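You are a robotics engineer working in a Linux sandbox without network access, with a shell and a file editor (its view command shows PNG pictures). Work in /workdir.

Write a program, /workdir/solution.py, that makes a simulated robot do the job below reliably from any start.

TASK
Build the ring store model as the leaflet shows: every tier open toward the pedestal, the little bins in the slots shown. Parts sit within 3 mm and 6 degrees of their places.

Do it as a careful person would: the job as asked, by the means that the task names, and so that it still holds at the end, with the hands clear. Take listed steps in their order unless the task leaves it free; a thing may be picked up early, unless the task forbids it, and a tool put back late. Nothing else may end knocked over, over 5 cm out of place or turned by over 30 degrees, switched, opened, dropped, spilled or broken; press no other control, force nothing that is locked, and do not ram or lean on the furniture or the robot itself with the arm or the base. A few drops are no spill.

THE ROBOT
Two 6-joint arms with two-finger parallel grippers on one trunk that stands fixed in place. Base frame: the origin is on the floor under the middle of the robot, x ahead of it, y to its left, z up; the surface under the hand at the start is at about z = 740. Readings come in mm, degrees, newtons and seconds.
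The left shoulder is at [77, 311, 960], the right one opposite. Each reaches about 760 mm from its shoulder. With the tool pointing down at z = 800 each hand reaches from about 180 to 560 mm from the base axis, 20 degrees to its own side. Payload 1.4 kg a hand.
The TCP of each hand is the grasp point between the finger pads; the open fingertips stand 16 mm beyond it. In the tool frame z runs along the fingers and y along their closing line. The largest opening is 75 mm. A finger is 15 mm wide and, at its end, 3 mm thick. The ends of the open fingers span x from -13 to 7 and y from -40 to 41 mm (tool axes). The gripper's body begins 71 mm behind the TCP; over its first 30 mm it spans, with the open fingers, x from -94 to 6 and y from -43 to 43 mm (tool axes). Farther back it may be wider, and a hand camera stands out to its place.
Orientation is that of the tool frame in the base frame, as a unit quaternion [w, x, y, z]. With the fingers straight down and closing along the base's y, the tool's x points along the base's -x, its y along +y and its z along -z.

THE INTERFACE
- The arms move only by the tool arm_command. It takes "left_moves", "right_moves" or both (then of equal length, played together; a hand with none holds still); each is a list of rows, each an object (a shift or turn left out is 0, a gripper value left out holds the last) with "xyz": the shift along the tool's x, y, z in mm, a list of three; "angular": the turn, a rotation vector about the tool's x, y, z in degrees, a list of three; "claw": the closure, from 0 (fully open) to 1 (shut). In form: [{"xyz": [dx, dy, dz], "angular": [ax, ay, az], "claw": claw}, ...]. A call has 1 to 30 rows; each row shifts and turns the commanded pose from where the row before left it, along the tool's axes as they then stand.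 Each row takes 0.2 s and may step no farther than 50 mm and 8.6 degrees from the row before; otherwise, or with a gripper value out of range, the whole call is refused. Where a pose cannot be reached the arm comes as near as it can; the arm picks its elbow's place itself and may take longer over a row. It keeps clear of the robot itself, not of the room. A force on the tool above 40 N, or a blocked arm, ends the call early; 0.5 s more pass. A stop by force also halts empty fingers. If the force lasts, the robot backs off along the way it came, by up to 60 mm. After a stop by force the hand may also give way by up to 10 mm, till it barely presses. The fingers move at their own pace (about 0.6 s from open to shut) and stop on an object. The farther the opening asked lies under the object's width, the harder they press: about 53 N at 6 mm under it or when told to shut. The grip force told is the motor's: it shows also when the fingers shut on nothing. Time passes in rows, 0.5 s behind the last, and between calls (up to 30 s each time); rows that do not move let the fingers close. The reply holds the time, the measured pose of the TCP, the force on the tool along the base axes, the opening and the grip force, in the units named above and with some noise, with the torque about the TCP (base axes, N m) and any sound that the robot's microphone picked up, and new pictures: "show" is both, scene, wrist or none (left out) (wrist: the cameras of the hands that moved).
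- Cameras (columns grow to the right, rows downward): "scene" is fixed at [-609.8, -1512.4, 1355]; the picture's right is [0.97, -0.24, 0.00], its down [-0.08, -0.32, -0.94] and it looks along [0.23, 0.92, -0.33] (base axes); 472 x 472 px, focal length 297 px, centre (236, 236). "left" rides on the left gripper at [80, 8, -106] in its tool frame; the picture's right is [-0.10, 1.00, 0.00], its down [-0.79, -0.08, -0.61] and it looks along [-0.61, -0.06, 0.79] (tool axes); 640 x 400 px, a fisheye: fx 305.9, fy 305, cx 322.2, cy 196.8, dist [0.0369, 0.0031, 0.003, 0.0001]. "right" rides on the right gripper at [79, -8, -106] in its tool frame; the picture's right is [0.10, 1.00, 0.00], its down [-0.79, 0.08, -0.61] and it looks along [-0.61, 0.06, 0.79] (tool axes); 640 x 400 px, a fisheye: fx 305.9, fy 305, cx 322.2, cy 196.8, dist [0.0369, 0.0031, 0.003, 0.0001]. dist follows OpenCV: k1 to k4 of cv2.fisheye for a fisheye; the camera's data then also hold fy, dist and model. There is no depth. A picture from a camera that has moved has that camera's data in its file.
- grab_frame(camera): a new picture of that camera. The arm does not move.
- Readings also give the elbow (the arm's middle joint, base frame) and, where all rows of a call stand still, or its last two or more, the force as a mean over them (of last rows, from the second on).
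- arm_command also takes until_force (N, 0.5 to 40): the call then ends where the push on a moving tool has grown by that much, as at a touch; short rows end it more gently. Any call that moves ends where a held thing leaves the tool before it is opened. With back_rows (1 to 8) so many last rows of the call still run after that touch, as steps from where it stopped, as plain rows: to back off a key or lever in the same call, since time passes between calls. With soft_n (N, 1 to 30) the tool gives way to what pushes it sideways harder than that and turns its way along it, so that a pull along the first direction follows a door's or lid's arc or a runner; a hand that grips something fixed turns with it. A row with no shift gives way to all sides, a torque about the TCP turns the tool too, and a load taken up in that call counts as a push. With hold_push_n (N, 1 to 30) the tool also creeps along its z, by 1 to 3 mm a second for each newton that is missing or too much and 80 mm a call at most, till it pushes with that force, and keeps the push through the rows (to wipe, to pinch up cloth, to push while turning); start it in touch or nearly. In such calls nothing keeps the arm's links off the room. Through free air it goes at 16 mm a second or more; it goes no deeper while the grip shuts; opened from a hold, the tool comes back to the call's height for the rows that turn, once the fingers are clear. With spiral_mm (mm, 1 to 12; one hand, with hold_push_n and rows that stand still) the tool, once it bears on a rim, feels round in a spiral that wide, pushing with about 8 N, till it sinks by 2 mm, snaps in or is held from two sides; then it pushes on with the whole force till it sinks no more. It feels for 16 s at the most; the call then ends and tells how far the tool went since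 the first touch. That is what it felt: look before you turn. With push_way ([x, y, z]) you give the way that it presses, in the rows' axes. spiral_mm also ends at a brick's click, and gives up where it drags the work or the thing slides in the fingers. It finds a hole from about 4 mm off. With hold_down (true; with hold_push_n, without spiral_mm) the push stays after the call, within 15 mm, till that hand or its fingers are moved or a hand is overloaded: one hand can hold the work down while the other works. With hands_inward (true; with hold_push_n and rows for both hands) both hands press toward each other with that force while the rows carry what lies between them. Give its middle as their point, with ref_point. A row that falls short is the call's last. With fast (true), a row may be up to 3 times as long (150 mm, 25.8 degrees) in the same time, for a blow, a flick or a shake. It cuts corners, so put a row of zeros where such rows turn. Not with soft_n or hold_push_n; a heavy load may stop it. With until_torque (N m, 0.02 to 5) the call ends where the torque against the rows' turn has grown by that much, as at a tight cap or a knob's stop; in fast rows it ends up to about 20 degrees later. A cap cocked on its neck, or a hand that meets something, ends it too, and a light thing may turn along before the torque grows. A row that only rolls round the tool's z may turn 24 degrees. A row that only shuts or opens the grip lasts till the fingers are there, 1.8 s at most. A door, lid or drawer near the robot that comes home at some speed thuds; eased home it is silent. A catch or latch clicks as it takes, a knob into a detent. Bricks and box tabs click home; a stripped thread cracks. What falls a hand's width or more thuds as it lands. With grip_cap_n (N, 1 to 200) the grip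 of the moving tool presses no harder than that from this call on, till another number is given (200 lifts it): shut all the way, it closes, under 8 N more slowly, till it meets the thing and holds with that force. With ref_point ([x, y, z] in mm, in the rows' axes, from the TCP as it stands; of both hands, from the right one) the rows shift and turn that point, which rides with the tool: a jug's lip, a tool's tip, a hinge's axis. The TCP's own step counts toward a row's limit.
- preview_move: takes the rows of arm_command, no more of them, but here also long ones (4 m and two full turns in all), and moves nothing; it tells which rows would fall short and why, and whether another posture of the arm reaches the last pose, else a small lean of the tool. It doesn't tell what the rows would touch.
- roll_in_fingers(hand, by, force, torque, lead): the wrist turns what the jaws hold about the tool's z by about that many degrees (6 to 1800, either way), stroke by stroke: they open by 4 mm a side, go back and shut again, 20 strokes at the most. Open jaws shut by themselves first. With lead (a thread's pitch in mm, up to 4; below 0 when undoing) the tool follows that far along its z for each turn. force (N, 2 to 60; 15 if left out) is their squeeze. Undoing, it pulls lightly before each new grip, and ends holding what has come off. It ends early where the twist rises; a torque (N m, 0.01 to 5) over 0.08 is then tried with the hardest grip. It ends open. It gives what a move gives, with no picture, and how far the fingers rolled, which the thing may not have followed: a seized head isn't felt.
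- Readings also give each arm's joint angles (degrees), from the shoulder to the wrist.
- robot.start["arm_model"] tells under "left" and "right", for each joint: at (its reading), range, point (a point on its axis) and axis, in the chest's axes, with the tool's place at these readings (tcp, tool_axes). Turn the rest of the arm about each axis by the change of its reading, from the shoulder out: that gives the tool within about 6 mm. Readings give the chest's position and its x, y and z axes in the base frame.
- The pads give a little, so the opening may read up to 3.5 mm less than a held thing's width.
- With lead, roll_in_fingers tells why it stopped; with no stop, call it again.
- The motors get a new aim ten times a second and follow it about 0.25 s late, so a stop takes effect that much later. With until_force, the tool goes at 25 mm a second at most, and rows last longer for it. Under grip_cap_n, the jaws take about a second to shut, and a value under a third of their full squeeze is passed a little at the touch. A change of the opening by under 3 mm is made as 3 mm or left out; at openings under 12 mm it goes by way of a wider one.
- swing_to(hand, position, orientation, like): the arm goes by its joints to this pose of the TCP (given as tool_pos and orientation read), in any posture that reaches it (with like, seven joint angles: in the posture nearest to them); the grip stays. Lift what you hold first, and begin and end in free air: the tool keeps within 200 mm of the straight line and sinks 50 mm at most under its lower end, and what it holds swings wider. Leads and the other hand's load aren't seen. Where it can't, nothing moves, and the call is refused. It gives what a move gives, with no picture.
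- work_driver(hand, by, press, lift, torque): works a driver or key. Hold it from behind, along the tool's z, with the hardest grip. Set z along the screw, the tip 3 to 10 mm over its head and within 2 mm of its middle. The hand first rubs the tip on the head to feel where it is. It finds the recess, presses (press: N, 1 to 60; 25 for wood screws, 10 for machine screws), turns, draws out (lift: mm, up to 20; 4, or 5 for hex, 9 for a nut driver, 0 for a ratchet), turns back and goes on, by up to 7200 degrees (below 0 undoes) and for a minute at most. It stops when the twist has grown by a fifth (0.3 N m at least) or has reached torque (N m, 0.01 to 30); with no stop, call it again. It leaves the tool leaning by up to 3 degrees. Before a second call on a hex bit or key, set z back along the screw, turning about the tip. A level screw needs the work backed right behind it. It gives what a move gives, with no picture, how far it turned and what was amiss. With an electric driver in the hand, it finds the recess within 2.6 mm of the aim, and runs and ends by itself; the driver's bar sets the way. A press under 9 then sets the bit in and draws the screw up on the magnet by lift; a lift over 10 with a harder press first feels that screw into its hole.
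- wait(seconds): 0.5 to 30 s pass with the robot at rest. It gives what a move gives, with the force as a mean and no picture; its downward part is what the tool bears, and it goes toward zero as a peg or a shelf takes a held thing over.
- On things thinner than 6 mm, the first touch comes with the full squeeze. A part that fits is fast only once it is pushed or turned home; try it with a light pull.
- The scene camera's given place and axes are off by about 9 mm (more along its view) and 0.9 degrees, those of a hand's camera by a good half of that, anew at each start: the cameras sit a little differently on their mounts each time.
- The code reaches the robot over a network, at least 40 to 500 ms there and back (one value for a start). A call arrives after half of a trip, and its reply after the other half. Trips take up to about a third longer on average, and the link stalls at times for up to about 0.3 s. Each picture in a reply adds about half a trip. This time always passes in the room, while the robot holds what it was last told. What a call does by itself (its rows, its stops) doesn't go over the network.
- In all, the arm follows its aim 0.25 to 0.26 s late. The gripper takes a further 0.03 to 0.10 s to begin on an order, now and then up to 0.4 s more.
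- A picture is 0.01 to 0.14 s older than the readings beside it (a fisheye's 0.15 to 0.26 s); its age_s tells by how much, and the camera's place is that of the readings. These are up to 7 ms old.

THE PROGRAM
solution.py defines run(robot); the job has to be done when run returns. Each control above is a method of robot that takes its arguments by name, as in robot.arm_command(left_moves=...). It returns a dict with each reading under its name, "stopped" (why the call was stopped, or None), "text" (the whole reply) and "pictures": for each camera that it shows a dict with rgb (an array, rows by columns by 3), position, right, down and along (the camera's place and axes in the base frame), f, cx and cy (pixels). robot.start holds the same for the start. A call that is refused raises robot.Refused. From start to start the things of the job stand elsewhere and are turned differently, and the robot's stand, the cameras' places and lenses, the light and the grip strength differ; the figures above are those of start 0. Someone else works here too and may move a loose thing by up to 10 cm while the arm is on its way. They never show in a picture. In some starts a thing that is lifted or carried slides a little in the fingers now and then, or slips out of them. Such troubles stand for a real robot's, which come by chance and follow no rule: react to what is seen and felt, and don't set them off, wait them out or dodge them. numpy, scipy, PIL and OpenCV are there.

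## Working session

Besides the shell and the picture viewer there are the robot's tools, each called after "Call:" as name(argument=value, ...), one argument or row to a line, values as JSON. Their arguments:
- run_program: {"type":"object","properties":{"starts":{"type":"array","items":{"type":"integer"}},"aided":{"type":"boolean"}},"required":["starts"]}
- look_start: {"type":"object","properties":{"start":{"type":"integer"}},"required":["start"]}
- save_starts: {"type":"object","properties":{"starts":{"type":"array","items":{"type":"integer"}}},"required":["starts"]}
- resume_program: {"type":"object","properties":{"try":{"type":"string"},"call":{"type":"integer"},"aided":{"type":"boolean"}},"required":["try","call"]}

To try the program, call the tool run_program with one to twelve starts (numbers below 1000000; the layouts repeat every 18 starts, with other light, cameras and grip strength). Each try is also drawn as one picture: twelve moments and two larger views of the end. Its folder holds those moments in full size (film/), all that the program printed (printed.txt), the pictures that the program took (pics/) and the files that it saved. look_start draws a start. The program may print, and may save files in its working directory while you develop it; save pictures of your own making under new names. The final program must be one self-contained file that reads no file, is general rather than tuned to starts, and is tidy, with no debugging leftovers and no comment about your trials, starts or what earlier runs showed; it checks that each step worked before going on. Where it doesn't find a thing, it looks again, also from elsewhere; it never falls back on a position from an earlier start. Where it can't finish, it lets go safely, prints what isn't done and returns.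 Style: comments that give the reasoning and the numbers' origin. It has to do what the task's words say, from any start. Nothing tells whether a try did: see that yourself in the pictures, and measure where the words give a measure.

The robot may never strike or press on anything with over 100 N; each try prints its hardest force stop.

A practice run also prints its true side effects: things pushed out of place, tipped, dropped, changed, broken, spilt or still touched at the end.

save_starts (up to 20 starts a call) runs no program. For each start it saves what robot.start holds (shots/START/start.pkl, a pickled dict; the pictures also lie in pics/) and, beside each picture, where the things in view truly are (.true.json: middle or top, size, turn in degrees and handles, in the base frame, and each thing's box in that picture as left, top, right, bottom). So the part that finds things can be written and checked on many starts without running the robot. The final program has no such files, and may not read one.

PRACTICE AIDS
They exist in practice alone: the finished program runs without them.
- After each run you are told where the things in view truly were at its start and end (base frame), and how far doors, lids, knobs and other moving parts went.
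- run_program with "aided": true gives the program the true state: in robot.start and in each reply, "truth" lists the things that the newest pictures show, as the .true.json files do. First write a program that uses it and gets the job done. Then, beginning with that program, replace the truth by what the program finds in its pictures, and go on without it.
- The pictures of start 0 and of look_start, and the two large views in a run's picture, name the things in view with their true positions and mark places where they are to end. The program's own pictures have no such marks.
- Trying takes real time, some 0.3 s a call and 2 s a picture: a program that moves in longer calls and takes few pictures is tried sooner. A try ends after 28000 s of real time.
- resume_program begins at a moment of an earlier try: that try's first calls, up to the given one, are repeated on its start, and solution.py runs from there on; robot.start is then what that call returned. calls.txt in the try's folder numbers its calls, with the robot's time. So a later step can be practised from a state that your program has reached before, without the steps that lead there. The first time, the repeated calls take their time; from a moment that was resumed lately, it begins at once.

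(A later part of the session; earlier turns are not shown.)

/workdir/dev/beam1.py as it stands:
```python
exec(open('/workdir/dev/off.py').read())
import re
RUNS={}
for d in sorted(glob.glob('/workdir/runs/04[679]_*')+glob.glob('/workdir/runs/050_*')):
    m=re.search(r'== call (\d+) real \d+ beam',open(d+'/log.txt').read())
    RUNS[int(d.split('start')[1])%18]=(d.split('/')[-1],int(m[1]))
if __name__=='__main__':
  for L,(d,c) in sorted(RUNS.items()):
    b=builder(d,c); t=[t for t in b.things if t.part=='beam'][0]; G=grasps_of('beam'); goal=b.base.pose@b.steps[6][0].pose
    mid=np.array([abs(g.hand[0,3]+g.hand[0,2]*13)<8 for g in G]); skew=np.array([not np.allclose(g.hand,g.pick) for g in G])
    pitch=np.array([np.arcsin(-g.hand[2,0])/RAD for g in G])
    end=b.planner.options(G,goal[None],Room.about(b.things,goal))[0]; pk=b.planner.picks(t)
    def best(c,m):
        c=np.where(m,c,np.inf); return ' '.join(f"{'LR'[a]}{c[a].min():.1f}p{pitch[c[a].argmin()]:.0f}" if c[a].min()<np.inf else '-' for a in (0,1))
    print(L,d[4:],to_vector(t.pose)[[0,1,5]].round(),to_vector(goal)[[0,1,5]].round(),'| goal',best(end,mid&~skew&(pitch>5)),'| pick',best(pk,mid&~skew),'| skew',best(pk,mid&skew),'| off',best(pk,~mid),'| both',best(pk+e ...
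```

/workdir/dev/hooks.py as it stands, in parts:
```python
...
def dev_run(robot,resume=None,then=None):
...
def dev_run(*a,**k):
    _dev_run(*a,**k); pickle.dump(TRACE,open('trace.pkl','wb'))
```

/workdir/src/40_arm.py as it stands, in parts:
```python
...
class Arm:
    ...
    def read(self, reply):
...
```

```bash
cd /workdir && for s in 050_start84 050_start80 047_start72 047_start73 050_start82 050_start83; do echo $s; grep '^== call' runs/$s/log.txt | tail -7 | cut -c1-150; done
cat > dev/mkres.sh <<'EOF'
#!/bin/bash
# usage: mkres.sh TRY CALL [then-expression]
cat > /workdir/solution.py <<EOT
exec(open('/workdir/dev/hooks.py').read())
${4}
def run(robot): dev_run(robot, resume='/workdir/runs/$1/st/$2.pkl', then=${3:-None})
EOT
EOF
chmod +x dev/mkres.sh; dev/mkres.sh 050_start84 414; cat solution.py
```

```text
050_start84
== call 312 real 644 tier [ 744.  232. -106.] Lw58y90p45 cost 7.9 -> tier 3 of the middle tower 
== call 329 real 670 bin [ 520. -524.   39.] Rw16y-90p15 cost 0.4 -> bin 3 of the right tower 
== call 349 real 709 bin [ 269. -257.   73.] Rw16y-90p-10 cost 1.9 -> [ 260. -250.    0.] 
== call 361 real 725 bin [ 262. -250.    0.] Rw16y90p30 cost 0.7 -> bin 3 of the middle tower 
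== call 380 real 760 bin [277. -17.  86.] Rw16y-90p-10 cost 2.2 -> [290.  20. 150.] 
== call 392 real 774 bin [290.  20. 150.] Rw16y-90p30 cost 0.9 -> bin 3 of the left tower 
== call 414 real 810 beam [588. 235. -94.] Lw9y18p45 cost 3.3 -> beam 
050_start80
== call 574 real 1008 beam [352. 501.   0.] Lw9y0p35 cost 4.0 -> beam 
== call 597 real 1038 beam [350. 501.   0.] Lw9y0p0 cost 4.4 -> [350. 500.   0.] 
== call 609 real 1047 beam [348. 499.   0.] Lw9y0p40 cost 1.4 -> beam 
== call 633 real 1077 beam [348. 498.   0.] Lw9y0p45 cost 2.9 -> beam 
== call 657 real 1108 beam [349. 496.  -0.] Lw9y0p35 cost 4.1 -> beam 
== call 680 real 1138 beam [350. 500.   0.] Lw9y0p0 cost 4.9 -> [350. 500.   0.] 
== call 693 real 1148 beam [348. 500.   1.] Lw9y0p40 cost 1.5 -> beam 
047_start72
== call 724 real 1244 beam [318. 441.  60.] Lw9y18p45 cost 2.2 -> beam 
== call 748 real 1282 beam [321. 438.  60.] Lw9y35p25 cost 3.5 -> beam 
== call 771 real 1318 beam [321. 440.  60.] Lw9y35p45 cost 3.7 -> beam 
== call 794 real 1356 beam [350. 438.  45.] Lw9y18p40 cost 4.0 -> beam 
== call 813 real 1380 beam [354. 443.  46.] Lw9y0p0 cost 3.2 -> [350. 440.  60.] 
== call 825 real 1391 beam [347. 439.  60.] Lw9y35p30 cost 1.3 -> beam 
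== call 850 real 1430 beam [318. 440.  60.] Lw9y18p40 cost 2.0 -> beam 
047_start73
== call 466 real 794 bin [ 598. -198.  107.] Rw16y-90p30 cost 1.3 -> bin 3 of the right tower 
== call 492 real 833 bin [ 669. -366.  154.] Rw56y-180p45 cost 5.2 -> [ 440. -370.  150.] 
== call 510 real 855 bin [ 442. -372.  149.] Rw16y-90p40 cost 0.8 -> bin 3 of the left tower 
== call 533 real 891 beam [640. 273. -91.] Lw9y35p35 cost 2.2 -> beam 
== call 559 real 939 sign [ 381. -200.    9.] Rw60y90p20 cost 0.1 -> sign 
== call 578 real 968 pedestal [324. -42.   0.] Lw31y0p10 cost 0.0 -> pedestal 
== call 593 real 993 figure [ 531. -362.  -46.] Rw18y90p10 cost 0.0 -> figure 
050_start82
== call 417 real 783 sign [ 484. -283.  161.] Rw5y-180p25 cost 0.9 -> sign 
== call 432 real 807 pedestal [ 736. -301.   -1.] Rw31y0p50 cost 1.9 -> pedestal 
== call 442 real 826 pedestal [ 735. -302.   -0.] Rw31y0p50 cost 3.3 -> pedestal 
== call 451 real 841 pedestal [ 735. -303.   -0.] Rw31y0p50 cost 4.8 -> pedestal 
== call 460 real 856 pedestal [ 734. -301.   -0.] Rw31y15p50 cost 3.3 -> pedestal 
== call 479 real 882 figure [ 660. -160.   -5.] Rw48y0p45 cost 3.6 -> [380. 200.  45.] 
== call 496 real 898 figure [381. 201.  44.] Lw18y-90p-10 cost 0.3 -> figure 
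050_start83
== call 426 real 846 beam [ 561.  259. -104.] Lw9y-180p25 cost 0.8 -> beam 
== call 446 real 872 sign [ 499. -401.  149.] Rw5y-180p45 cost 1.4 -> sign 
== call 521 real 986 sign [577. -26. -99.] Rw5y-180p40 cost 14.7 -> [380. 110. 165.] 
== call 536 real 1003 sign [379. 112. 164.] Rw5y-180p45 cost 1.4 -> sign 
== call 744 real 1348 sign [412. 110. 165.] Rw5y0p-30 cost 2.7 -> sign 
== call 821 real 1516 pedestal [ 378. -542.    0.] Rw31y-120p25 cost 0.1 -> pedestal 
== call 844 real 1552 figure [ 631. -503.   23.] Rw48y0p45 cost 1.5 -> figure 
exec(open('/workdir/dev/hooks.py').read())

def run(robot): dev_run(robot, resume='/workdir/runs/050_start84/st/414.pkl', then=None)
```

Call:
resume_program(
  try="050_start84",
  call=414,
)

```text
start 84: the program ran to its end; ended at 1540 s after 21 calls; force stops 0; side effects: none; picture: runs/051_start84/film.png
truly, at the start (base frame, mm): model base middle [471.0, -53.0, 751.0], turned -89.0 degrees; rack tier middle [277.0, 136.0, 762.0], turned -35.0 degrees; rack tier middle [280.0, 261.0, 762.0], turned -128.0 degrees; rack tier middle [277.0, 382.0, 762.0], turned -26.0 degrees; model bin middle [318.0, -350.0, 755.0], turned -1.0 degrees; model bin middle [531.0, -517.0, 755.0], turned 39.0 degrees; rack tier middle [392.0, 142.0, 762.0], turned -100.0 degrees; rack tier middle [392.0, 244.0, 762.0], turned -132.0 degrees; rack tier middle [427.0, 334.0, 762.0], turned -81.0 degrees; model bin middle [277.0, -255.0, 755.0], turned 74.0 degrees; model bin middle [421.0, -251.0, 755.0], turned 50.0 degrees; rack tier middle [479.0, 165.0, 762.0], turned -95.0 degrees; rack tier middle [370.0, 457.0, 762.0], turned 12.0 degrees; rack tier middle [735.0, 240.0, 762.0], turned -105.0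 degrees; model bin middle [281.0, -15.0, 755.0], turned -93.0 degrees; model bin middle [446.0, -447.0, 755.0], turned -115.0 degrees
truly, at the end (base frame, mm): model base middle [471.0, -53.0, 751.0], turned -89.0 degrees; rack tier middle [515.0, -133.0, 776.0], turned -124.0 degrees; rack tier middle [515.0, -133.0, 854.0], turned -124.0 degrees; rack tier middle [539.0, -52.0, 815.0], turned -89.0 degrees; model bin middle [537.0, -51.0, 811.0], turned 90.0 degrees; rack tier middle [513.0, 29.0, 776.0], turned -54.0 degrees; rack tier middle [515.0, -133.0, 815.0], turned -124.0 degrees; rack tier middle [513.0, 29.0, 854.0], turned -54.0 degrees; model bin middle [513.0, -131.0, 772.0], turned 56.0 degrees; rack tier middle [539.0, -52.0, 776.0], turned -89.0 degrees; rack tier middle [513.0, 29.0, 815.0], turned -54.0 degrees; model bin middle [510.0, 28.0, 850.0], turned -54.0 degrees; model bin middle [512.0, -132.0, 811.0], turned -124.0 degrees; model bin middle [511.0, 28.0, 772.0], turned -54.0 degrees; curved tie beam middle [644.0, 280.0, 749.0], turned -98.0 degrees; model pedestal middle [498.0, -320.0, 768.0], turned 39.0 degrees
Setback: the left arm fell short: stopped in row 6 (left hand): the held thing left the tool; the commanded pose is now the measured one.
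Setback: the beam has slipped out of the fingers.
EXC Failed('the beam lies upside down, and no hand can turn it over')
calls 435 MB 211 real 490 missing ['beam', 'sign', 'pedestal']
```

```bash
cd /workdir && cat runs/051_start84/log.txt | cut -c1-220; ls runs/051_start84/m runs/051_start84/pics | head -50
```

```text
== call 414 real 458 beam [588. 235. -94.] Lw9y-163p0 cost 8.2 -> [350. 140. 165.] 
  sight 0.78 moved [ 1.6 -2.   1.2  0.1]
  sight 0.76 moved [ 2.3  0.8  2.2 -0.1]
  grip 0 7.9 45.0
    call 423 ['stopped in row 6 (left hand): the held thing left the tool; the commanded pose is now the measured one']
!! Setback: the left arm fell short: stopped in row 6 (left hand): the held thing left the tool; the commanded pose is now the measured one.
!! Setback: the beam has slipped out of the fingers.
   cand beam [624. 276. 740.  81.] 0.74 n4 1s
   cand beam on its back [641. 280. 740. -97.] 0.25 n4 0s
   cand beam [623. 281. 740.  80.] 0.73 n4 0s
Traceback (most recent call last):
  File "<string>", line 88, in dev_run
  File "/workdir/src/60_task.py", line 507, in build
    self.attempt(move)
    ~~~~~~~~~~~~^^^^^^
  File "/workdir/src/60_task.py", line 464, in attempt
    self.find_lost()
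    ~~~~~~~~~~~~~~^^
  File "/workdir/src/60_task.py", line 474, in find_lost
    found = self.seek(thing.part, near)
  File "<string>", line 20, in g
  File "/workdir/src/60_task.py", line 260, in seek
    raise Failed("the beam lies upside down, and no hand can turn it over")
<run_path>.Failed: the beam lies upside down, and no hand can turn it over

!! EXC Failed('the beam lies upside down, and no hand can turn it over')
!! calls 435 MB 211 real 490 missing ['beam', 'sign', 'pedestal']
runs/051_start84/m:
414.jpg

runs/051_start84/pics:
472_right.json
472_right.png
475_left.json
475_left.png
479_left.json
479_left.png
482_left.json
482_left.png
486_left.json
486_left.png
487_left.json
487_left.png
489_left.json
489_left.png
490_left.json
490_left.png
491_left.json
491_left.png
492_left.json
492_left.png
495_left.json
495_left.png
```

```bash
cd /workdir && python -c "
from PIL import Image
fs=['479','482','486','487','489','490','491','492','495']
W=Image.new('RGB',(640*3,400*3))
for i,f in enumerate(fs): W.paste(Image.open(f'runs/051_start84/pics/{f}_left.png'),(640*(i%3),400*(i//3)))
W.save('pics/a.png')"
```

```text
(no output)
```

View /workdir/pics/a.png

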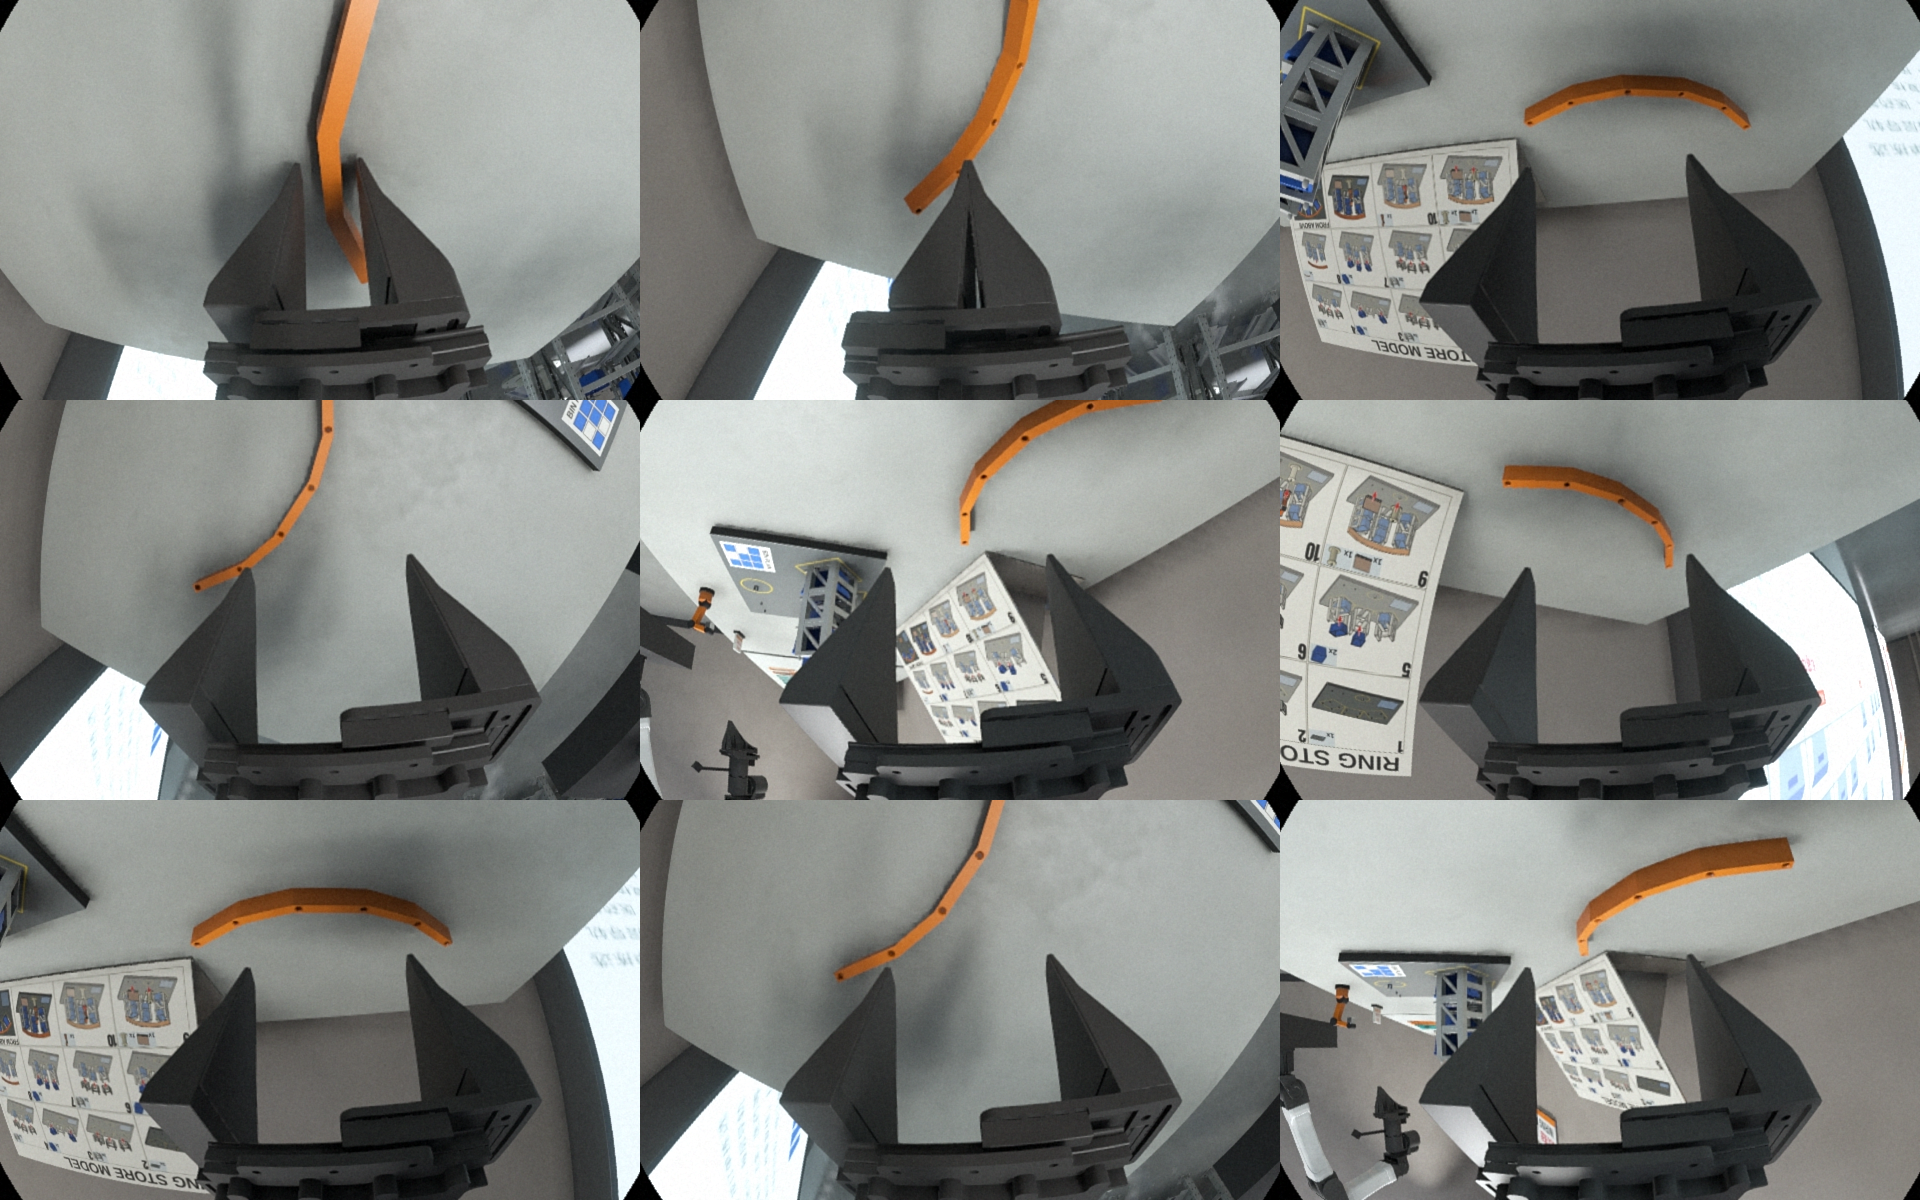

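```bash
cd /workdir && for d in runs/0{3,4,5}*; do n=$(grep -h "slipped out" $d/printed.txt 2>/dev/null | sed 's/Setback: the //; s/ has slipped.*//' | tr '\n' ' '); c=$(wc -l < $d/calls.txt); [ $c -gt 250 ] && echo "$(basename $d) $c $n"; done | awk '{printf "%s; ", $0} END {print ""}'
```

```text
030_start8 576 ; 031_start3 765 ; 031_start8 400 ; 032_start14 369 ; 032_start15 498 ; 032_start16 536 figure ; 032_start25 519 pedestal ; 033_start18 666 ; 033_start32 476 tier ; 034_start18 369 ; 034_start19 592 ; 034_start20 562 ; 034_start22 402 ; 036_start27 795 ; 036_start28 436 ; 036_start29 459 ; 036_start30 458 ; 036_start31 560 tier tier tier ; 036_start35 398 ; 037_start27 454 ; 037_start36 532 ; 037_start37 328 ; 037_start45 526 ; 038_start37 557 ; 038_start38 501 ; 038_start39 442 ; 038_start40 557 ; 038_start42 438 ; 039_start41 427 tier ; 039_start43 483 ; 039_start44 429 ; 039_start46 450 ; 039_start47 554 tier ; 039_start48 425 tier tier ; 041_start48 453 ; 041_start49 517 ; 041_start50 431 ; 041_start51 573 figure tier ; 041_start52 490 ; 041_start53 460 tier ; 043_start56 475 ; 043_start57 479 ; 043_start58 411 ; 043_start59 422 figure ; 043_start60 476 ; 043_start61 463 ; 044_start60 267 ; 045_start62 427 ; 045_start63 463 ; 045_start64 404 ; 045_start65 446 ; 045_start66 468 ; 045_start67 463 ; 046_start64 479 ; 046_start65 504 ; 046_start66 484 ; 047_start68 491 tier ; 047_start69 540 ; 047_start70 542 ; 047_start71 523 tier ; 047_start72 873 tier beam ; 047_start73 619 tier ; 048_start72 667 pedestal ; 049_start74 497 ; 049_start75 425 ; 049_start76 428 ; 049_start77 425 ; 049_start78 449 ; 049_start79 473 ; 050_start80 717 ; 050_start81 471 ; 050_start82 517 tier tier ; 050_start83 863 ; 050_start84 497 tier tier beam ; 050_start85 608 tier ; 051_start84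 435 beam ; 
bash: [: -gt: unary operator expected
bash: runs/040_start48/calls.txt: No such file or directory
bash: [: -gt: unary operator expected
bash: runs/040_start49/calls.txt: No such file or directory
bash: [: -gt: unary operator expected
bash: runs/040_start50/calls.txt: No such file or directory
bash: [: -gt: unary operator expected
bash: runs/040_start51/calls.txt: No such file or directory
bash: [: -gt: unary operator expected
bash: runs/040_start52/calls.txt: No such file or directory
bash: [: -gt: unary operator expected
bash: runs/040_start53/calls.txt: No such file or directory
bash: [: -gt: unary operator expected
bash: runs/040_start54/calls.txt: No such file or directory
bash: [: -gt: unary operator expected
bash: runs/040_start55/calls.txt: No such file or directory
bash: [: -gt: unary operator expected
```

```bash
cd /workdir && sed -n '/== call 414/,$p' runs/050_start84/log.txt | cut -c1-200 | head -20; sed -n '412,432p' runs/050_start84/calls.txt | cut -c1-150; grep -o 'curved tie beam[^;]*' runs/050_start84/*.txt | head
```

```text
== call 414 real 810 beam [588. 235. -94.] Lw9y18p45 cost 3.3 -> beam 
  sight 0.71 moved [ 0.7 -0.2  0.8 -0.1]
  sight 0.73 moved [ 0.3  0.9  1.1 -0.1]
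  grip 0 8.0 22.8
    call 422 ['stopped in row 6 (left hand): the held thing left the tool; the commanded pose is now the measured one']
!! Setback: the left arm fell short: stopped in row 6 (left hand): the held thing left the tool; the commanded pose is now the measured one.
!! Setback: the beam has slipped out of the fingers.
 seek beam 497 -> None
Traceback (most recent call last):
  File "<string>", line 88, in dev_run
  File "/workdir/src/60_task.py", line 488, in build
    self.attempt(move)
    ~~~~~~~~~~~~^^^^^^
  File "/workdir/src/60_task.py", line 445, in attempt
    self.find_lost()
    ~~~~~~~~~~~~~~^^
  File "/workdir/src/60_task.py", line 457, in find_lost
    raise Failed(f"a {thing.part} is nowhere to be found on the table")
<run_path>.Failed: a beam is nowhere to be found on the table

412 1445.5 s arm_command
413 1447.0 s arm_command
414 1450.1 s arm_command
415 1458.8 s arm_command
416 1468.3 s arm_command
417 1472.2 s arm_command
418 1475.3 s arm_command
419 1477.8 s arm_command
420 1480.3 s arm_command
421 1481.8 s arm_command
422 1484.6 s arm_command
423 1485.5 s swing_to
424 1486.9 s arm_command
425 1488.6 s arm_command
426 1494.4 s arm_command
427 1500.3 s arm_command
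428 1507.1 s arm_command
429 1510.4 s arm_command
430 1516.9 s arm_command
431 1522.0 s arm_command
432 1527.4 s arm_command
```

```bash
cd /workdir && dev/mkres.sh 050_start84 414 lost '
def lost(b):
    b.arms[0].swing(b.arms[0].q)
    t=[t for t in b.things if t.kind=="beam"][0]; t.lost=True
    b.find_lost(); b.build()
'; cat solution.py
```

```text
exec(open('/workdir/dev/hooks.py').read())

def lost(b):
    b.arms[0].swing(b.arms[0].q)
    t=[t for t in b.things if t.kind=="beam"][0]; t.lost=True
    b.find_lost(); b.build()

def run(robot): dev_run(robot, resume='/workdir/runs/050_start84/st/414.pkl', then=lost)
```

Call:
resume_program(
  try="050_start84",
  call=425,
)

```text
start 84: the program ran to its end; ended at 1599 s after 27 calls; force stops 0; side effects: none; picture: runs/052_start84/film.png
truly, at the start (base frame, mm): model base middle [471.0, -53.0, 751.0], turned -89.0 degrees; rack tier middle [277.0, 136.0, 762.0], turned -35.0 degrees; rack tier middle [280.0, 261.0, 762.0], turned -128.0 degrees; rack tier middle [277.0, 382.0, 762.0], turned -26.0 degrees; model bin middle [318.0, -350.0, 755.0], turned -1.0 degrees; model bin middle [531.0, -517.0, 755.0], turned 39.0 degrees; rack tier middle [392.0, 142.0, 762.0], turned -100.0 degrees; rack tier middle [392.0, 244.0, 762.0], turned -132.0 degrees; rack tier middle [427.0, 334.0, 762.0], turned -81.0 degrees; model bin middle [277.0, -255.0, 755.0], turned 74.0 degrees; model bin middle [421.0, -251.0, 755.0], turned 50.0 degrees; rack tier middle [479.0, 165.0, 762.0], turned -95.0 degrees; rack tier middle [370.0, 457.0, 762.0], turned 12.0 degrees; rack tier middle [735.0, 240.0, 762.0], turned -105.0 degrees; model bin middle [281.0, -15.0, 755.0], turned -93.0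 degrees; model bin middle [446.0, -447.0, 755.0], turned -115.0 degrees
truly, at the end (base frame, mm): model base middle [471.0, -53.0, 751.0], turned -89.0 degrees; rack tier middle [515.0, -133.0, 776.0], turned -124.0 degrees; rack tier middle [515.0, -133.0, 854.0], turned -124.0 degrees; rack tier middle [539.0, -52.0, 815.0], turned -89.0 degrees; model bin middle [537.0, -51.0, 811.0], turned 90.0 degrees; model bin middle [512.0, -131.0, 850.0], turned 56.0 degrees; rack tier middle [515.0, -133.0, 815.0], turned -124.0 degrees; rack tier middle [513.0, 29.0, 854.0], turned -54.0 degrees; model bin middle [536.0, -51.0, 850.0], turned -89.0 degrees; model bin middle [513.0, -131.0, 772.0], turned 56.0 degrees; rack tier middle [539.0, -52.0, 776.0], turned -89.0 degrees; rack tier middle [539.0, -52.0, 854.0], turned -89.0 degrees; model bin middle [510.0, 28.0, 850.0], turned -54.0 degrees; model bin middle [512.0, -132.0, 811.0], turned -124.0 degrees; curved tie beam middle [379.0, 196.0, 749.0], turned -179.0 degrees; model pedestal middle [498.0, -320.0, 768.0], turned 39.0 degrees
EXC Refused('row 3 steps farther than a row can; nothing moved')
calls 441 MB 277 real 56 missing ['beam', 'sign', 'pedestal']
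```

```bash
cd /workdir && cat runs/052_start84/log.txt | cut -c1-220; ls runs/052_start84/m runs/052_start84/pics/*.png
```

```text
    call 416 ['heard: thud']
   cand beam [538. 238. 740. -66.] 0.71 n4 1s
   cand beam [ 503.   57.  754. -136.] 0.24 n2 0s
   cand beam on its front [518. 238. 740. 110.] 0.18 n4 1s
   cand beam on its back [ 526.   61.  754. -103.] 0.09 n2 0s
   cand beam [539. 239. 740. -66.] 0.70 n4 1s
   cand beam on its front [502. 240. 740. 118.] 0.17 n4 1s
 seek beam 425 -> ('beam', array([539., 239., 740., -66.]), 0.7)
== call 425 real 36 beam [539. 239. -66.] Lw9y162p0 cost 8.3 -> [380. 170. 180.] 
  sight 0.80 moved [ 1.3 -3.1  1.  -0.1]
  sight 0.78 moved [ 2.3  0.3  2.4 -0.2]
  grip 0 7.9 43.1
  grip 27 26.9 0.1
  sight 0.85 moved [ 0.1 -0.2  1.1  0.1]
== call 439 real 54 beam [ 377.  170. -180.] Rw9y0p-30 cost 5.8 -> beam 
Traceback (most recent call last):
  File "<string>", line 88, in dev_run
  File "solution.py", line 6, in lost
    b.find_lost(); b.build()
                   ~~~~~~~^^
  File "/workdir/src/60_task.py", line 507, in build
    self.attempt(move)
    ~~~~~~~~~~~~^^^^^^
  File "/workdir/src/60_task.py", line 459, in attempt
    return self.carry(move)
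           ~~~~~~~~~~^^^^^^
  File "<string>", line 20, in g
  File "/workdir/src/60_task.py", line 428, in carry
    self.pick(arm, thing, move.grasp)
    ~~~~~~~~~^^^^^^^^^^^^^^^^^^^^^^^^
  File "/workdir/src/60_task.py", line 347, in pick
    self.expect(self.hover(arm, thing.pose @ grasp.pick, HOVER, opening=grasp.entry), thing, 8)
                ~~~~~~~~~~^^^^^^^^^^^^^^^^^^^^^^^^^^^^^^^^^^^^^^^^^^^^^^^^^^^^^^^^^^
  File "/workdir/src/60_task.py", line 167, in hover
    return self.travel(arm, arm.column(hand, height, 4)[-1], look=True, **options)
           ~~~~~~~~~~~^^^^^^^^^^^^^^^^^^^^^^^^^^^^^^^^^^^^^^^^^^^^^^^^^^^^^^^^^^^^
  File "/workdir/src/60_task.py", line 149, in travel
    return self.go(arm, q, **options)
           ~~~~~~~^^^^^^^^^^^^^^^^^^^
  File "/workdir/src/60_task.py", line 158, in go
    return arm.follow(route(arm, q, balls, room), opening=opening, look=look)
           ~~~~~~~~~~^^^^^^^^^^^^^^^^^^^^^^^^^^^^^^^^^^^^^^^^^^^^^^^^^^^^^^^^
  File "/workdir/src/40_arm.py", line 207, in follow
    return self.command(self.split(self.leading(path, pace)), **options)
           ~~~~~~~~~~~~^^^^^^^^^^^^^^^^^^^^^^^^^^^^^^^^^^^^^^^^^^^^^^^^^
  File "<string>", line 96, in command
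  File "/workdir/src/40_arm.py", line 170, in command
    self.read(self.robot.arm_command(**{self.name + "_moves": rows[i:i + 30]}, **options))
              ~~~~~~~~~~~~~~~~~~~~~~^^^^^^^^^^^^^^^^^^^^^^^^^^^^^^^^^^^^^^^^^^^^^^^^^^^^^
  File "<string>", line 10, in g
Refused: row 3 steps farther than a row can; nothing moved

!! EXC Refused('row 3 steps farther than a row can; nothing moved')
!! calls 441 MB 277 real 56 missing ['beam', 'sign', 'pedestal']
runs/052_start84/pics/488_left.png
runs/052_start84/pics/489_left.png
runs/052_start84/pics/491_left.png
runs/052_start84/pics/492_left.png
runs/052_start84/pics/494_left.png
runs/052_start84/pics/495_left.png
runs/052_start84/pics/497_left.png
runs/052_start84/pics/498_left.png
runs/052_start84/pics/502_left.png
runs/052_start84/pics/506_left.png
runs/052_start84/pics/511_left.png

runs/052_start84/m:
000.jpg
425.jpg
```

```bash
cd /workdir && cp -r src /tmp/src_bak_052 && cat dev/beam2.py && sed -n 1,120p src/10_geom.py
```

```text
__name__='x'; exec(open('/workdir/dev/beam1.py').read())
def fly(b,m,hands):
    """route through hand poses; returns text"""
    a=m.arm; t=m.thing; a.load=t; a.grasp=m.grasp; a.width=9; a.held=inverse(m.grasp.hand)@RESTS[t.kind].pose@inverse(RESTS[m.kind].pose)
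    a.q=a.aim=a.column(t.pose@m.grasp.pick,25,8)[-1]; t.kind=m.kind; out=[]
    def follow(path,**k):
        q=np.vstack([np.linspace(x,y,12) for x,y in zip([a.q]+list(path[:-1]),path)]); P=apply(a.hand_at(q)@a.held,t.shape.points[::8]); room=Room(b.planner.without(t))
        out.append(f"[z{P[...,2].min(1).max()-740:.0f} s{room.distance(P*[1,1,0]+784*UP).min():.0f}]"); a.q=a.aim=np.array(path[-1])
    a.follow=follow; b.park=lambda arm:None
    try:
        for pose,h in hands:
            droop=-apply(inverse(a.held)@a.swung(),feet_of('beam'))[:,2].min()
            b.hover(a,pose@inverse(a.held),h+max(20,droop) if h==34 else h)
    except Setback as e: out.append(str(e))
    a.load=None; return ''.join(out)
def run_(b,t):
    for i in range(5):
        t0=time.time(); m=b.next_move('beam',b.steps[6])
        if m is None: print('   none'); break
        s=show(m); side=np.sign(apply(inverse(m.goal),m.arm.shoulder)[1])
        r=fly(b,m,[(m.goal@shift(0,110*side,0),34)]*int(abs(m.grasp.hand[0,3])>25)+[(m.goal,34)] if m.place else [(m.goal,50)])
        print('   ',s[5:],r,f'{time.time()-t0:.0f}s')
        t.pose=levelled(m.goal,TABLE_Z); t.moves+=1
        if m.place: break
for L,(d,c) in sorted(RUNS.items()):
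    if len(sys.argv)>1 and str(L) not in sys.argv[1:]: continue
    b=builder(d,c); t=[t for t in b.things if t.part=='beam'][0]; print(L); run_(b,t)
b=builder(*RUNS[12]); t=[t for t in b.things if t.part=='beam'][0]
for k,p in (('beam on its back',(547,270,-88)),('beam on its back',(620,270,-88)),('beam on its back',(680,320,20)),('beam on its front',(500,300,20))):
    t.kind=k; t.pose=upright(p[0],p[1],740,p[2]); t.moves=0; print(k,len(grasps_of(k))); run_(b,t)
"""Builds the ring store model as its leaflet shows.

The arms are soft and their readings are some millimetres and degrees off, while the parts' pegs
allow about one millimetre. So everything rests on the hand cameras:

1. Both hands look over the table. Edge models of the parts are fitted to the pictures, which gives
   the parts' places, the arms' errors and, from the sticker on the base, the slots that get a bin.
2. For each of the leaflet's steps, a planner picks the part, arm and grasp that leave the most room.
   A part that cannot go straight to its place is first set down where it can be taken better.
3. A part only goes down when one picture shows it in line with the model. It is looked at again
   before and after it is let go, and set in anew if it does not sit.
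4. A part that has been moved or has slipped out is searched for, and stood up if it has fallen.
"""

from collections import namedtuple
from contextlib import contextmanager
from copy import copy
from functools import lru_cache
from itertools import product

import cv2
import numpy as np
from scipy.optimize import least_squares
from scipy.spatial import ConvexHull
from scipy.spatial.transform import Rotation

# ---------------------------------------------------------------------------
# Poses (4 x 4 matrices; mm and degrees throughout)
# ---------------------------------------------------------------------------

RAD = np.pi / 180


def rot(axis, angle):
    """Pose that turns about the x, y or z axis (0, 1, 2); for several angles, a stack of poses."""
    c, s = np.cos(angle * RAD), np.sin(angle * RAD)
    i, j = (axis + 1) % 3, (axis + 2) % 3
    T = np.zeros(np.shape(angle) + (4, 4))
    T[..., axis, axis] = T[..., 3, 3] = 1
    T[..., i, i], T[..., i, j], T[..., j, i], T[..., j, j] = c, -s, s, c
    return T


def shift(x, y, z):
    T = np.eye(4)
    T[:3, 3] = x, y, z
    return T


def raised(T, height):
    return shift(0, 0, height) @ T


def upright(x, y, z, yaw):
    return shift(x, y, z) @ rot(2, yaw)


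def from_vector(v):
    """Pose from a shift (first three) and a rotation vector (last three)."""
    T = shift(*v[:3])
    T[:3, :3] = cv2.Rodrigues(np.asarray(v[3:], float) * RAD)[0]
    return T


def to_vector(T):
    return np.r_[T[:3, 3], Rotation.from_matrix(T[:3, :3]).as_rotvec(degrees=True)]


inverse = np.linalg.inv


def apply(T, points):
    if T.ndim > 2:
        return points @ T[..., :3, :3].swapaxes(-1, -2) + T[..., None, :3, 3]
    return np.asarray(points) @ T[:3, :3].T + T[:3, 3]


def gap(a, b):
    return np.linalg.norm(a[:2, 3] - b[:2, 3])


def yaw_of(T):
    return np.arctan2(T[1, 0] - T[0, 1], T[0, 0] + T[1, 1]) / RAD


def levelled(T, z):
    return upright(*T[:2, 3], z, yaw_of(T))


def tilt_of(T):
    return np.arccos(np.clip(T[2, 2], -1, 1)) / RAD


def wrap(angle, period=360):
    return (angle + period / 2) % period - period / 2


def unit(v):
    return v / (np.linalg.norm(v, axis=-1, keepdims=True) + 1e-12)


# ---------------------------------------------------------------------------
# Shapes: unions of convex solids, each given by its corners
# ---------------------------------------------------------------------------

def box(x0, x1, y0, y1, z0, z1):
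    return np.array([[x, y, z] for x in (x0, x1) for y in (y0, y1) for z in (z0, z1)], float)


def ring(radius, z, x=0.0, y=0.0, sides=16):
    a = (np.arange(sides) + 0.5) * 2 * np.pi / sides
    return np.stack([x + radius * np.cos(a), y + radius * np.sin(a), np.full(sides, float(z))], 1)


def cylinder(radius, z0, z1, x=0.0, y=0.0, sides=16):
    return np.vstack([ring(radius, z0, x, y, sides), ring(radius, z1, x, y, sides)])


STEP, ROUND, YELLOW, BLUE = range(4)
```

```bash
cd /workdir && sed -n 120,216p src/10_geom.py; cat src/30_vision.py
```

```text
class Shape:
    """Convex solids, with points sampled along the edges that a picture can show.

    An edge is a STEP in brightness, a ROUND side that shows only as an outline,
    the middle of a printed YELLOW line, or the outline of a BLUE thing.
    `prints` are (kind, from, to, normal) of lines drawn on a face.
    """

    def __init__(self, solids, prints=(), spacing=2.0, blue=False):
        self.solids = solids
        self.take_measure()
        planes, edges = [], []
        for corners in solids:
            hull = ConvexHull(corners)
            planes.append(np.unique(hull.equations.round(4), axis=0))
            normals = hull.equations[:, :3]
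            for i, others in enumerate(hull.neighbors):
                for k, j in enumerate(others):
                    bend = normals[i] @ normals[j]
                    if i < j and bend < 0.999:
                        a, b = corners[np.delete(hull.simplices[i], k)]
                        kind = BLUE if blue else ROUND if bend > 0.68 else STEP
                        edges.append((kind, a, b, normals[i], normals[j]))
        self.planes = np.vstack(planes)
        ends = np.cumsum([0] + [len(p) for p in planes])
        self.faces = [slice(a, b) for a, b in zip(ends, ends[1:])]      # each solid's rows of the planes
        edges += [(kind, np.array(a, float), np.array(b, float), n, n) for kind, a, b, n in prints]
        rows = []
        for kind, a, b, n1, n2 in edges:
            count = max(1, int(round(np.linalg.norm(b - a) / spacing)))
            for t in (np.arange(count) + 0.5) / count:
                rows.append(np.r_[a + t * (b - a), unit(b - a), n1, n2, kind])
        rows = np.array(rows)
        p, n1, n2 = rows[:, :3], rows[:, 6:9], rows[:, 9:12]
        # Where another solid continues a face, the edge between them does not show.
        bend = np.sum(n1 * n2, 1, keepdims=True)
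        over1 = self.depth(p + 0.05 * n1 - 0.2 * unit(n2 - bend * n1)) < 0
        over2 = self.depth(p + 0.05 * n2 - 0.2 * unit(n1 - bend * n2)) < 0
        beyond = self.depth(p + 0.1 * (n1 + n2)) < 0
        crease = beyond & (over1 != over2)
        keep = crease | ~(over1 | over2 | beyond)
        n1[crease & over1] = n2[crease & over1]
        n2[crease & over2] = n1[crease & over2]
        self.points, self.tangents = p[keep], rows[keep, 3:6]
        self.normals1, self.normals2 = n1[keep], n2[keep]
        self.kinds = rows[keep, 12].astype(int)

    def placed(self, T):
        """The same shape in another frame."""
        shape = copy(self)
        shape.solids = [apply(T, corners) for corners in self.solids]
        shape.planes, shape.points = self.planes @ inverse(T), apply(T, self.points)
        shape.tangents, shape.normals1, shape.normals2 = (
            v @ T[:3, :3].T for v in (self.tangents, self.normals1, self.normals2))
        shape.take_measure()
        return shape

    def take_measure(self):
        self.corners = np.vstack(self.solids)
        self.low, self.high = self.corners.min(0), self.corners.max(0)
        self.centre = (self.low + self.high) / 2
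        self.radius = np.linalg.norm(self.corners - self.centre, axis=1).max()

    def depth(self, points):
        """How far points lie outside the shape (a lower bound); below 0 inside."""
        heights = self.planes[:, :3] @ points.T + self.planes[:, 3:]
        return np.min([heights[i].max(0) for i in self.faces], 0)

    def showing(self, eye):
        """Indices of the edge points that show from eye, and the way out of the shape at each."""
        view = unit(eye - self.points)
        facing1, facing2 = np.sum(view * self.normals1, 1), np.sum(view * self.normals2, 1)
        outline = (self.kinds == ROUND) | (self.kinds == BLUE)
        i = np.flatnonzero(np.where(outline, facing1 * facing2 < 0, np.maximum(facing1, facing2) > 0.03))
        outward = unit(self.normals1[i] + self.normals2[i])
        lifted = self.points[i] + 0.25 * outward
        # A blue outline must not have more blue behind it either.
        keep = ~self.hides(eye, lifted + 80 * (self.kinds[i, None] == BLUE) * unit(lifted - eye))
        return i[keep], outward[keep]

    def hides(self, eye, points, margin=0.0):
        """Which points lie behind the shape (grown by margin) as seen from eye."""
        rays, middle = points - eye, self.centre - eye
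        lengths, reach = np.einsum("ij,ij->i", rays, rays), rays @ middle
        along = (reach / lengths).clip(0, 1)
        near = middle @ middle - along * (2 * reach - along * lengths) < (self.radius + margin) ** 2
        hidden = np.zeros(len(points), bool)
        if near.any():
            slope = (self.planes[:, :3] @ rays[near].T).astype(np.float32)
            height = (self.planes[:, :3] @ eye + self.planes[:, 3] - margin).astype(np.float32)[:, None]
            slope[slope == 0] = 1e-9
            t = -height / slope
            enter, leave = np.where(slope < 0, t, 0), np.where(slope > 0, t, 1)
            hidden[near] = np.any([enter[i].max(0, initial=0) < leave[i].min(0, initial=1) for i in self.faces], 0)
        return hidden


# ---------------------------------------------------------------------------
# Pictures, and fitting the shapes' edges to them
# ---------------------------------------------------------------------------

# Weights of red, green and blue that bring out each colour and leave grey at zero.
TINTS = {"blue": (-0.5, -0.5, 1), "orange": (1, -0.8, -0.2), "yellow": (-0.7, 1.7, -1)}


class Picture:
    """A hand camera's fisheye picture, with the arm's state when it was taken."""

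    def __init__(self, arm):
        data = arm.reply["pictures"][arm.name]
        self.arm, self.q, self.lag = arm, arm.q, arm.aim - arm.q
        self.pose = arm.camera_pose(self.q, self.lag, arm.errors)
        self.cover = [finger_shape(round(arm.width)), HAND_BODY]
        self.focal = np.array([data["f"], data["fy"]])
        self.centre = np.array([data["cx"], data["cy"]])
        self.dist = np.asarray(data["dist"])
        self.rgb = cv2.GaussianBlur(np.asarray(data["rgb"], np.float32), (0, 0), 0.6)
        # Most of a picture is plain, so the smaller steps between neighbours measure its grain.
        steps = np.diff(cv2.blur(self.rgb[:200, 100:-100], (1, 3)), axis=1)
        self.grain = max(np.percentile(np.sqrt((steps ** 2).mean(2)), 35), 0.3)

    @property
    def hand(self):
        return self.pose @ inverse(self.arm.eye)

    def bulge(self, angle):
        a, (k1, k2, k3, k4) = angle * angle, self.dist
        return 1 + a * (k1 + a * (k2 + a * (k3 + a * k4)))

    def project(self, points):
        seen = apply(inverse(self.pose), points)
        off = np.hypot(seen[..., 0], seen[..., 1]) + 1e-9
        angle = np.arctan2(off, seen[..., 2])
        return self.centre + self.focal * seen[..., :2] * (angle * self.bulge(angle) / off)[..., None]

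    def inside(self, pixels):
        height, width = self.rgb.shape[:2]
        u, v = pixels[..., 0], pixels[..., 1]
        # The lens's circle of 345 px cuts off the corners.
        return ((u > 4) & (u < width - 5) & (v > 4) & (v < height - 5)
                & (np.linalg.norm(pixels - self.centre, axis=-1) < 335))

    def sample(self, pixels):
        pixels = pixels.astype(np.float32)
        return cv2.remap(self.rgb, pixels[..., 0], pixels[..., 1], cv2.INTER_LINEAR, borderMode=cv2.BORDER_REPLICATE)

    def shows(self, points, others=()):
        """Which points lie in the picture and behind neither the hand nor the others."""
        shown = self.inside(self.project(points))
        if not shown.any():
            return shown
        # Only things near the bundle of rays need a closer look.
        eye, middle = self.pose[:3, 3], points[shown].mean(0)
        spread, way = np.linalg.norm(points[shown] - middle, axis=1).max(), middle - eye
        for shape, T in [*((shape, self.hand) for shape in self.cover), *others]:
            to = apply(T, shape.centre) - eye
            off = to - way * min(max(to @ way / (way @ way), 0), 1)
            if off @ off > (spread + shape.radius) ** 2:
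                continue
            back = inverse(T)
            shown[shown] = ~shape.hides(apply(back, eye), apply(back, points[shown]), 0.6)
        return shown

    @lru_cache(maxsize=22)      # of 2 MB each
    def lines(self, tint, blur):
        """The picture's edges in one tint, as vectors at twice their angle, so that clutter cancels when blurred."""
        light = self.rgb.mean(2) + 10
        if tint == "grey":
            shade, faint = np.log(light), 0.02
        else:
            shade, faint = self.rgb @ np.float32(TINTS[tint]) / light, 0.03
            shade = (shade - np.median(shade) - 0.05).clip(0)
        down, right = np.gradient(cv2.GaussianBlur(shade, (0, 0), 0.7))
        noise = self.grain / cv2.blur(light, (9, 9))
        vectors = np.dstack([down * down - right * right, -2 * down * right])
        vectors /= (down * down + right * right + faint ** 2 + noise ** 2)[..., None]
        return cv2.GaussianBlur(vectors, (0, 0), blur)


class Edges:
    """The edge points of placed shapes (pairs of shape and pose) that a picture should show."""

    def __init__(self, picture, items, others=()):
        found = []
        for n, (shape, T) in enumerate(items):
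            i, outward = shape.showing(apply(inverse(T), picture.pose[:3, 3]))
            keep = picture.shows(apply(T, shape.points[i] + 0.25 * outward), [*items[:n], *items[n + 1:], *others])
            i, R = i[keep], T[:3, :3].T
            found.append((apply(T, shape.points[i]), shape.tangents[i] @ R, outward[keep] @ R, shape.kinds[i]))
        self.picture = picture
        self.points, self.tangents, outward, self.kinds = map(np.concatenate, zip(*found))
        self.pixels = picture.project(self.points)
        self.along = unit(picture.project(self.points + 0.2 * self.tangents) - self.pixels)
        across = self.along[:, ::-1] * [-1, 1]
        out = np.sum((picture.project(self.points + 0.2 * outward) - self.pixels) * across, 1)
        self.across = across * np.where(out < 0, -1, 1)[:, None]

    def __len__(self):
        return len(self.points)

    def peaks(self, reach):
        """Across each edge point, every half pixel within reach: where an edge lies and how strong it is."""
        offsets = np.arange(-reach - 2.5, reach + 2.6, 0.5)
        line = self.pixels[:, None] + offsets[None, :, None] * self.across[:, None]
        profile = sum(self.picture.sample(line + a * self.along[:, None]) for a in (-1.5, 0, 1.5)) / 3
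        step = profile[:, 5:-3] - profile[:, 3:-5]
        y = profile @ np.float32([0.7, 0.7, -1.1])
        ridge = (y[:, 3:-5] + y[:, 4:-4] + y[:, 5:-3]) / 3 - (y[:, :-8] + y[:, 8:]) / 2
        kinds = self.kinds[:, None]
        strength = np.where(kinds == YELLOW, ridge, np.where(kinds == BLUE, (step[..., 0] - step[..., 2]) / 2,
                                                             np.sqrt((step * step).mean(2)))).clip(0)
        a, b, c = strength[:, :-2], strength[:, 1:-1], strength[:, 2:]
        peak = (b > a) & (b >= c)
        where = offsets[5:-5] + np.where(peak, 0.25 * (a - c) / np.minimum(a - 2 * b + c, -1e-6), 0)
        b = np.where(peak, b, 0)
        # A peak counts as far as it stands out of the grain and compares with the strongest near it.
        worth = b ** 2 / (b ** 2 + (4 * self.picture.grain) ** 2) * np.sqrt(b / (b.max(1, keepdims=True) + 1e-6))
        return where, worth

    def match(self, tint):
        """How well edges of the right direction lie at the points: 0 in clutter, 1 at best."""
        if len(self) < 12:
            return 0.0
        pixels = self.pixels[None].astype(np.float32)
        found = cv2.remap(self.picture.lines(tint, 0.7), pixels, None, cv2.INTER_LINEAR)[0]
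        u, v = self.along.T
        return float(np.mean(found[:, 0] * (u * u - v * v) + found[:, 1] * 2 * u * v))

    def slopes(self, frame):
        """Pixels across each edge per mm and degree that the shapes move in the frame's axes."""
        G = np.stack([np.sum((self.picture.project(self.points + 0.05 * axis) - self.pixels) * self.across, 1)
                      for axis in frame[:3, :3].T], 1) / 0.05
        return np.hstack([G, np.cross(apply(inverse(frame), self.points), G) * RAD])


Fit = namedtuple("Fit", "move score count information")


def track(picture, items, others, frame, slack, reaches=(6, 3, 2)):
    """Moves the items as one body onto the picture's edges.

    `slack` is how far they may be off (mm and degrees, in the frame's axes).
    The score is the share of their edge points that the picture confirms.
    """
    prior = np.diag(1 / np.asarray(slack, float) ** 2)
    x, move = np.zeros(6), np.eye(4)
    for reach in reaches:
        edges = Edges(picture, [(shape, move @ T) for shape, T in items], others)
        if len(edges) < 12:
            return Fit(np.eye(4), 0.0, 0, np.zeros((6, 6)))
        where, worth = edges.peaks(reach)
        J, step = edges.slopes(frame @ shift(*x[:3])), np.zeros(6)
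        for width in np.geomspace(reach / 2, max(reach / 5, 0.6), 8):
            miss = where - (J @ step)[:, None]
            share = worth * np.exp(-0.5 * (miss / width) ** 2)
            total = share.sum(1)
            miss = (share * miss).sum(1) / (total + 1e-9)
            weight = total / (total + 0.15) / (2 * width) ** 2
            information = (J.T * weight) @ J
            step += np.linalg.solve(information + prior, (J.T * weight) @ miss - prior @ (x + step))
        x += step
        move = frame @ from_vector(x) @ inverse(frame)
    return Fit(move, float(np.mean(total / (total + 0.15))), len(edges), information)


def search(picture, items, others, frame, spans, steps):
    """The best move of the items on a grid of small shifts and turns; tracking alone can lock onto a wrong edge."""
    edges = Edges(picture, items, others)
    if len(edges) < 12:
        return np.eye(4), 0.0
    grid = np.stack(np.meshgrid(*[np.arange(-a, a + 1e-6, b) for a, b in zip(spans, steps)]), -1).reshape(-1, 6)
    some = slice(None, None, 1 + len(edges) // 250)
    offsets = grid.astype(np.float32) @ edges.slopes(frame)[some].T.astype(np.float32)
    reach = int(min(np.abs(offsets).max() + 3, 45))
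    worth = edges.peaks(reach)[1][some].astype(np.float32)
    table = np.minimum(6 * cv2.GaussianBlur(worth, (0, 0), 2.4, sigmaY=0.01), 1)
    table -= 0.5 * table.mean(1, keepdims=True)
    columns = np.clip(np.rint((offsets + reach) * 2).astype(int), 0, table.shape[1] - 1)
    scores = table[np.arange(len(table)), columns].mean(1)
    return frame @ from_vector(grid[scores.argmax()]) @ inverse(frame), float(scores.max())
```

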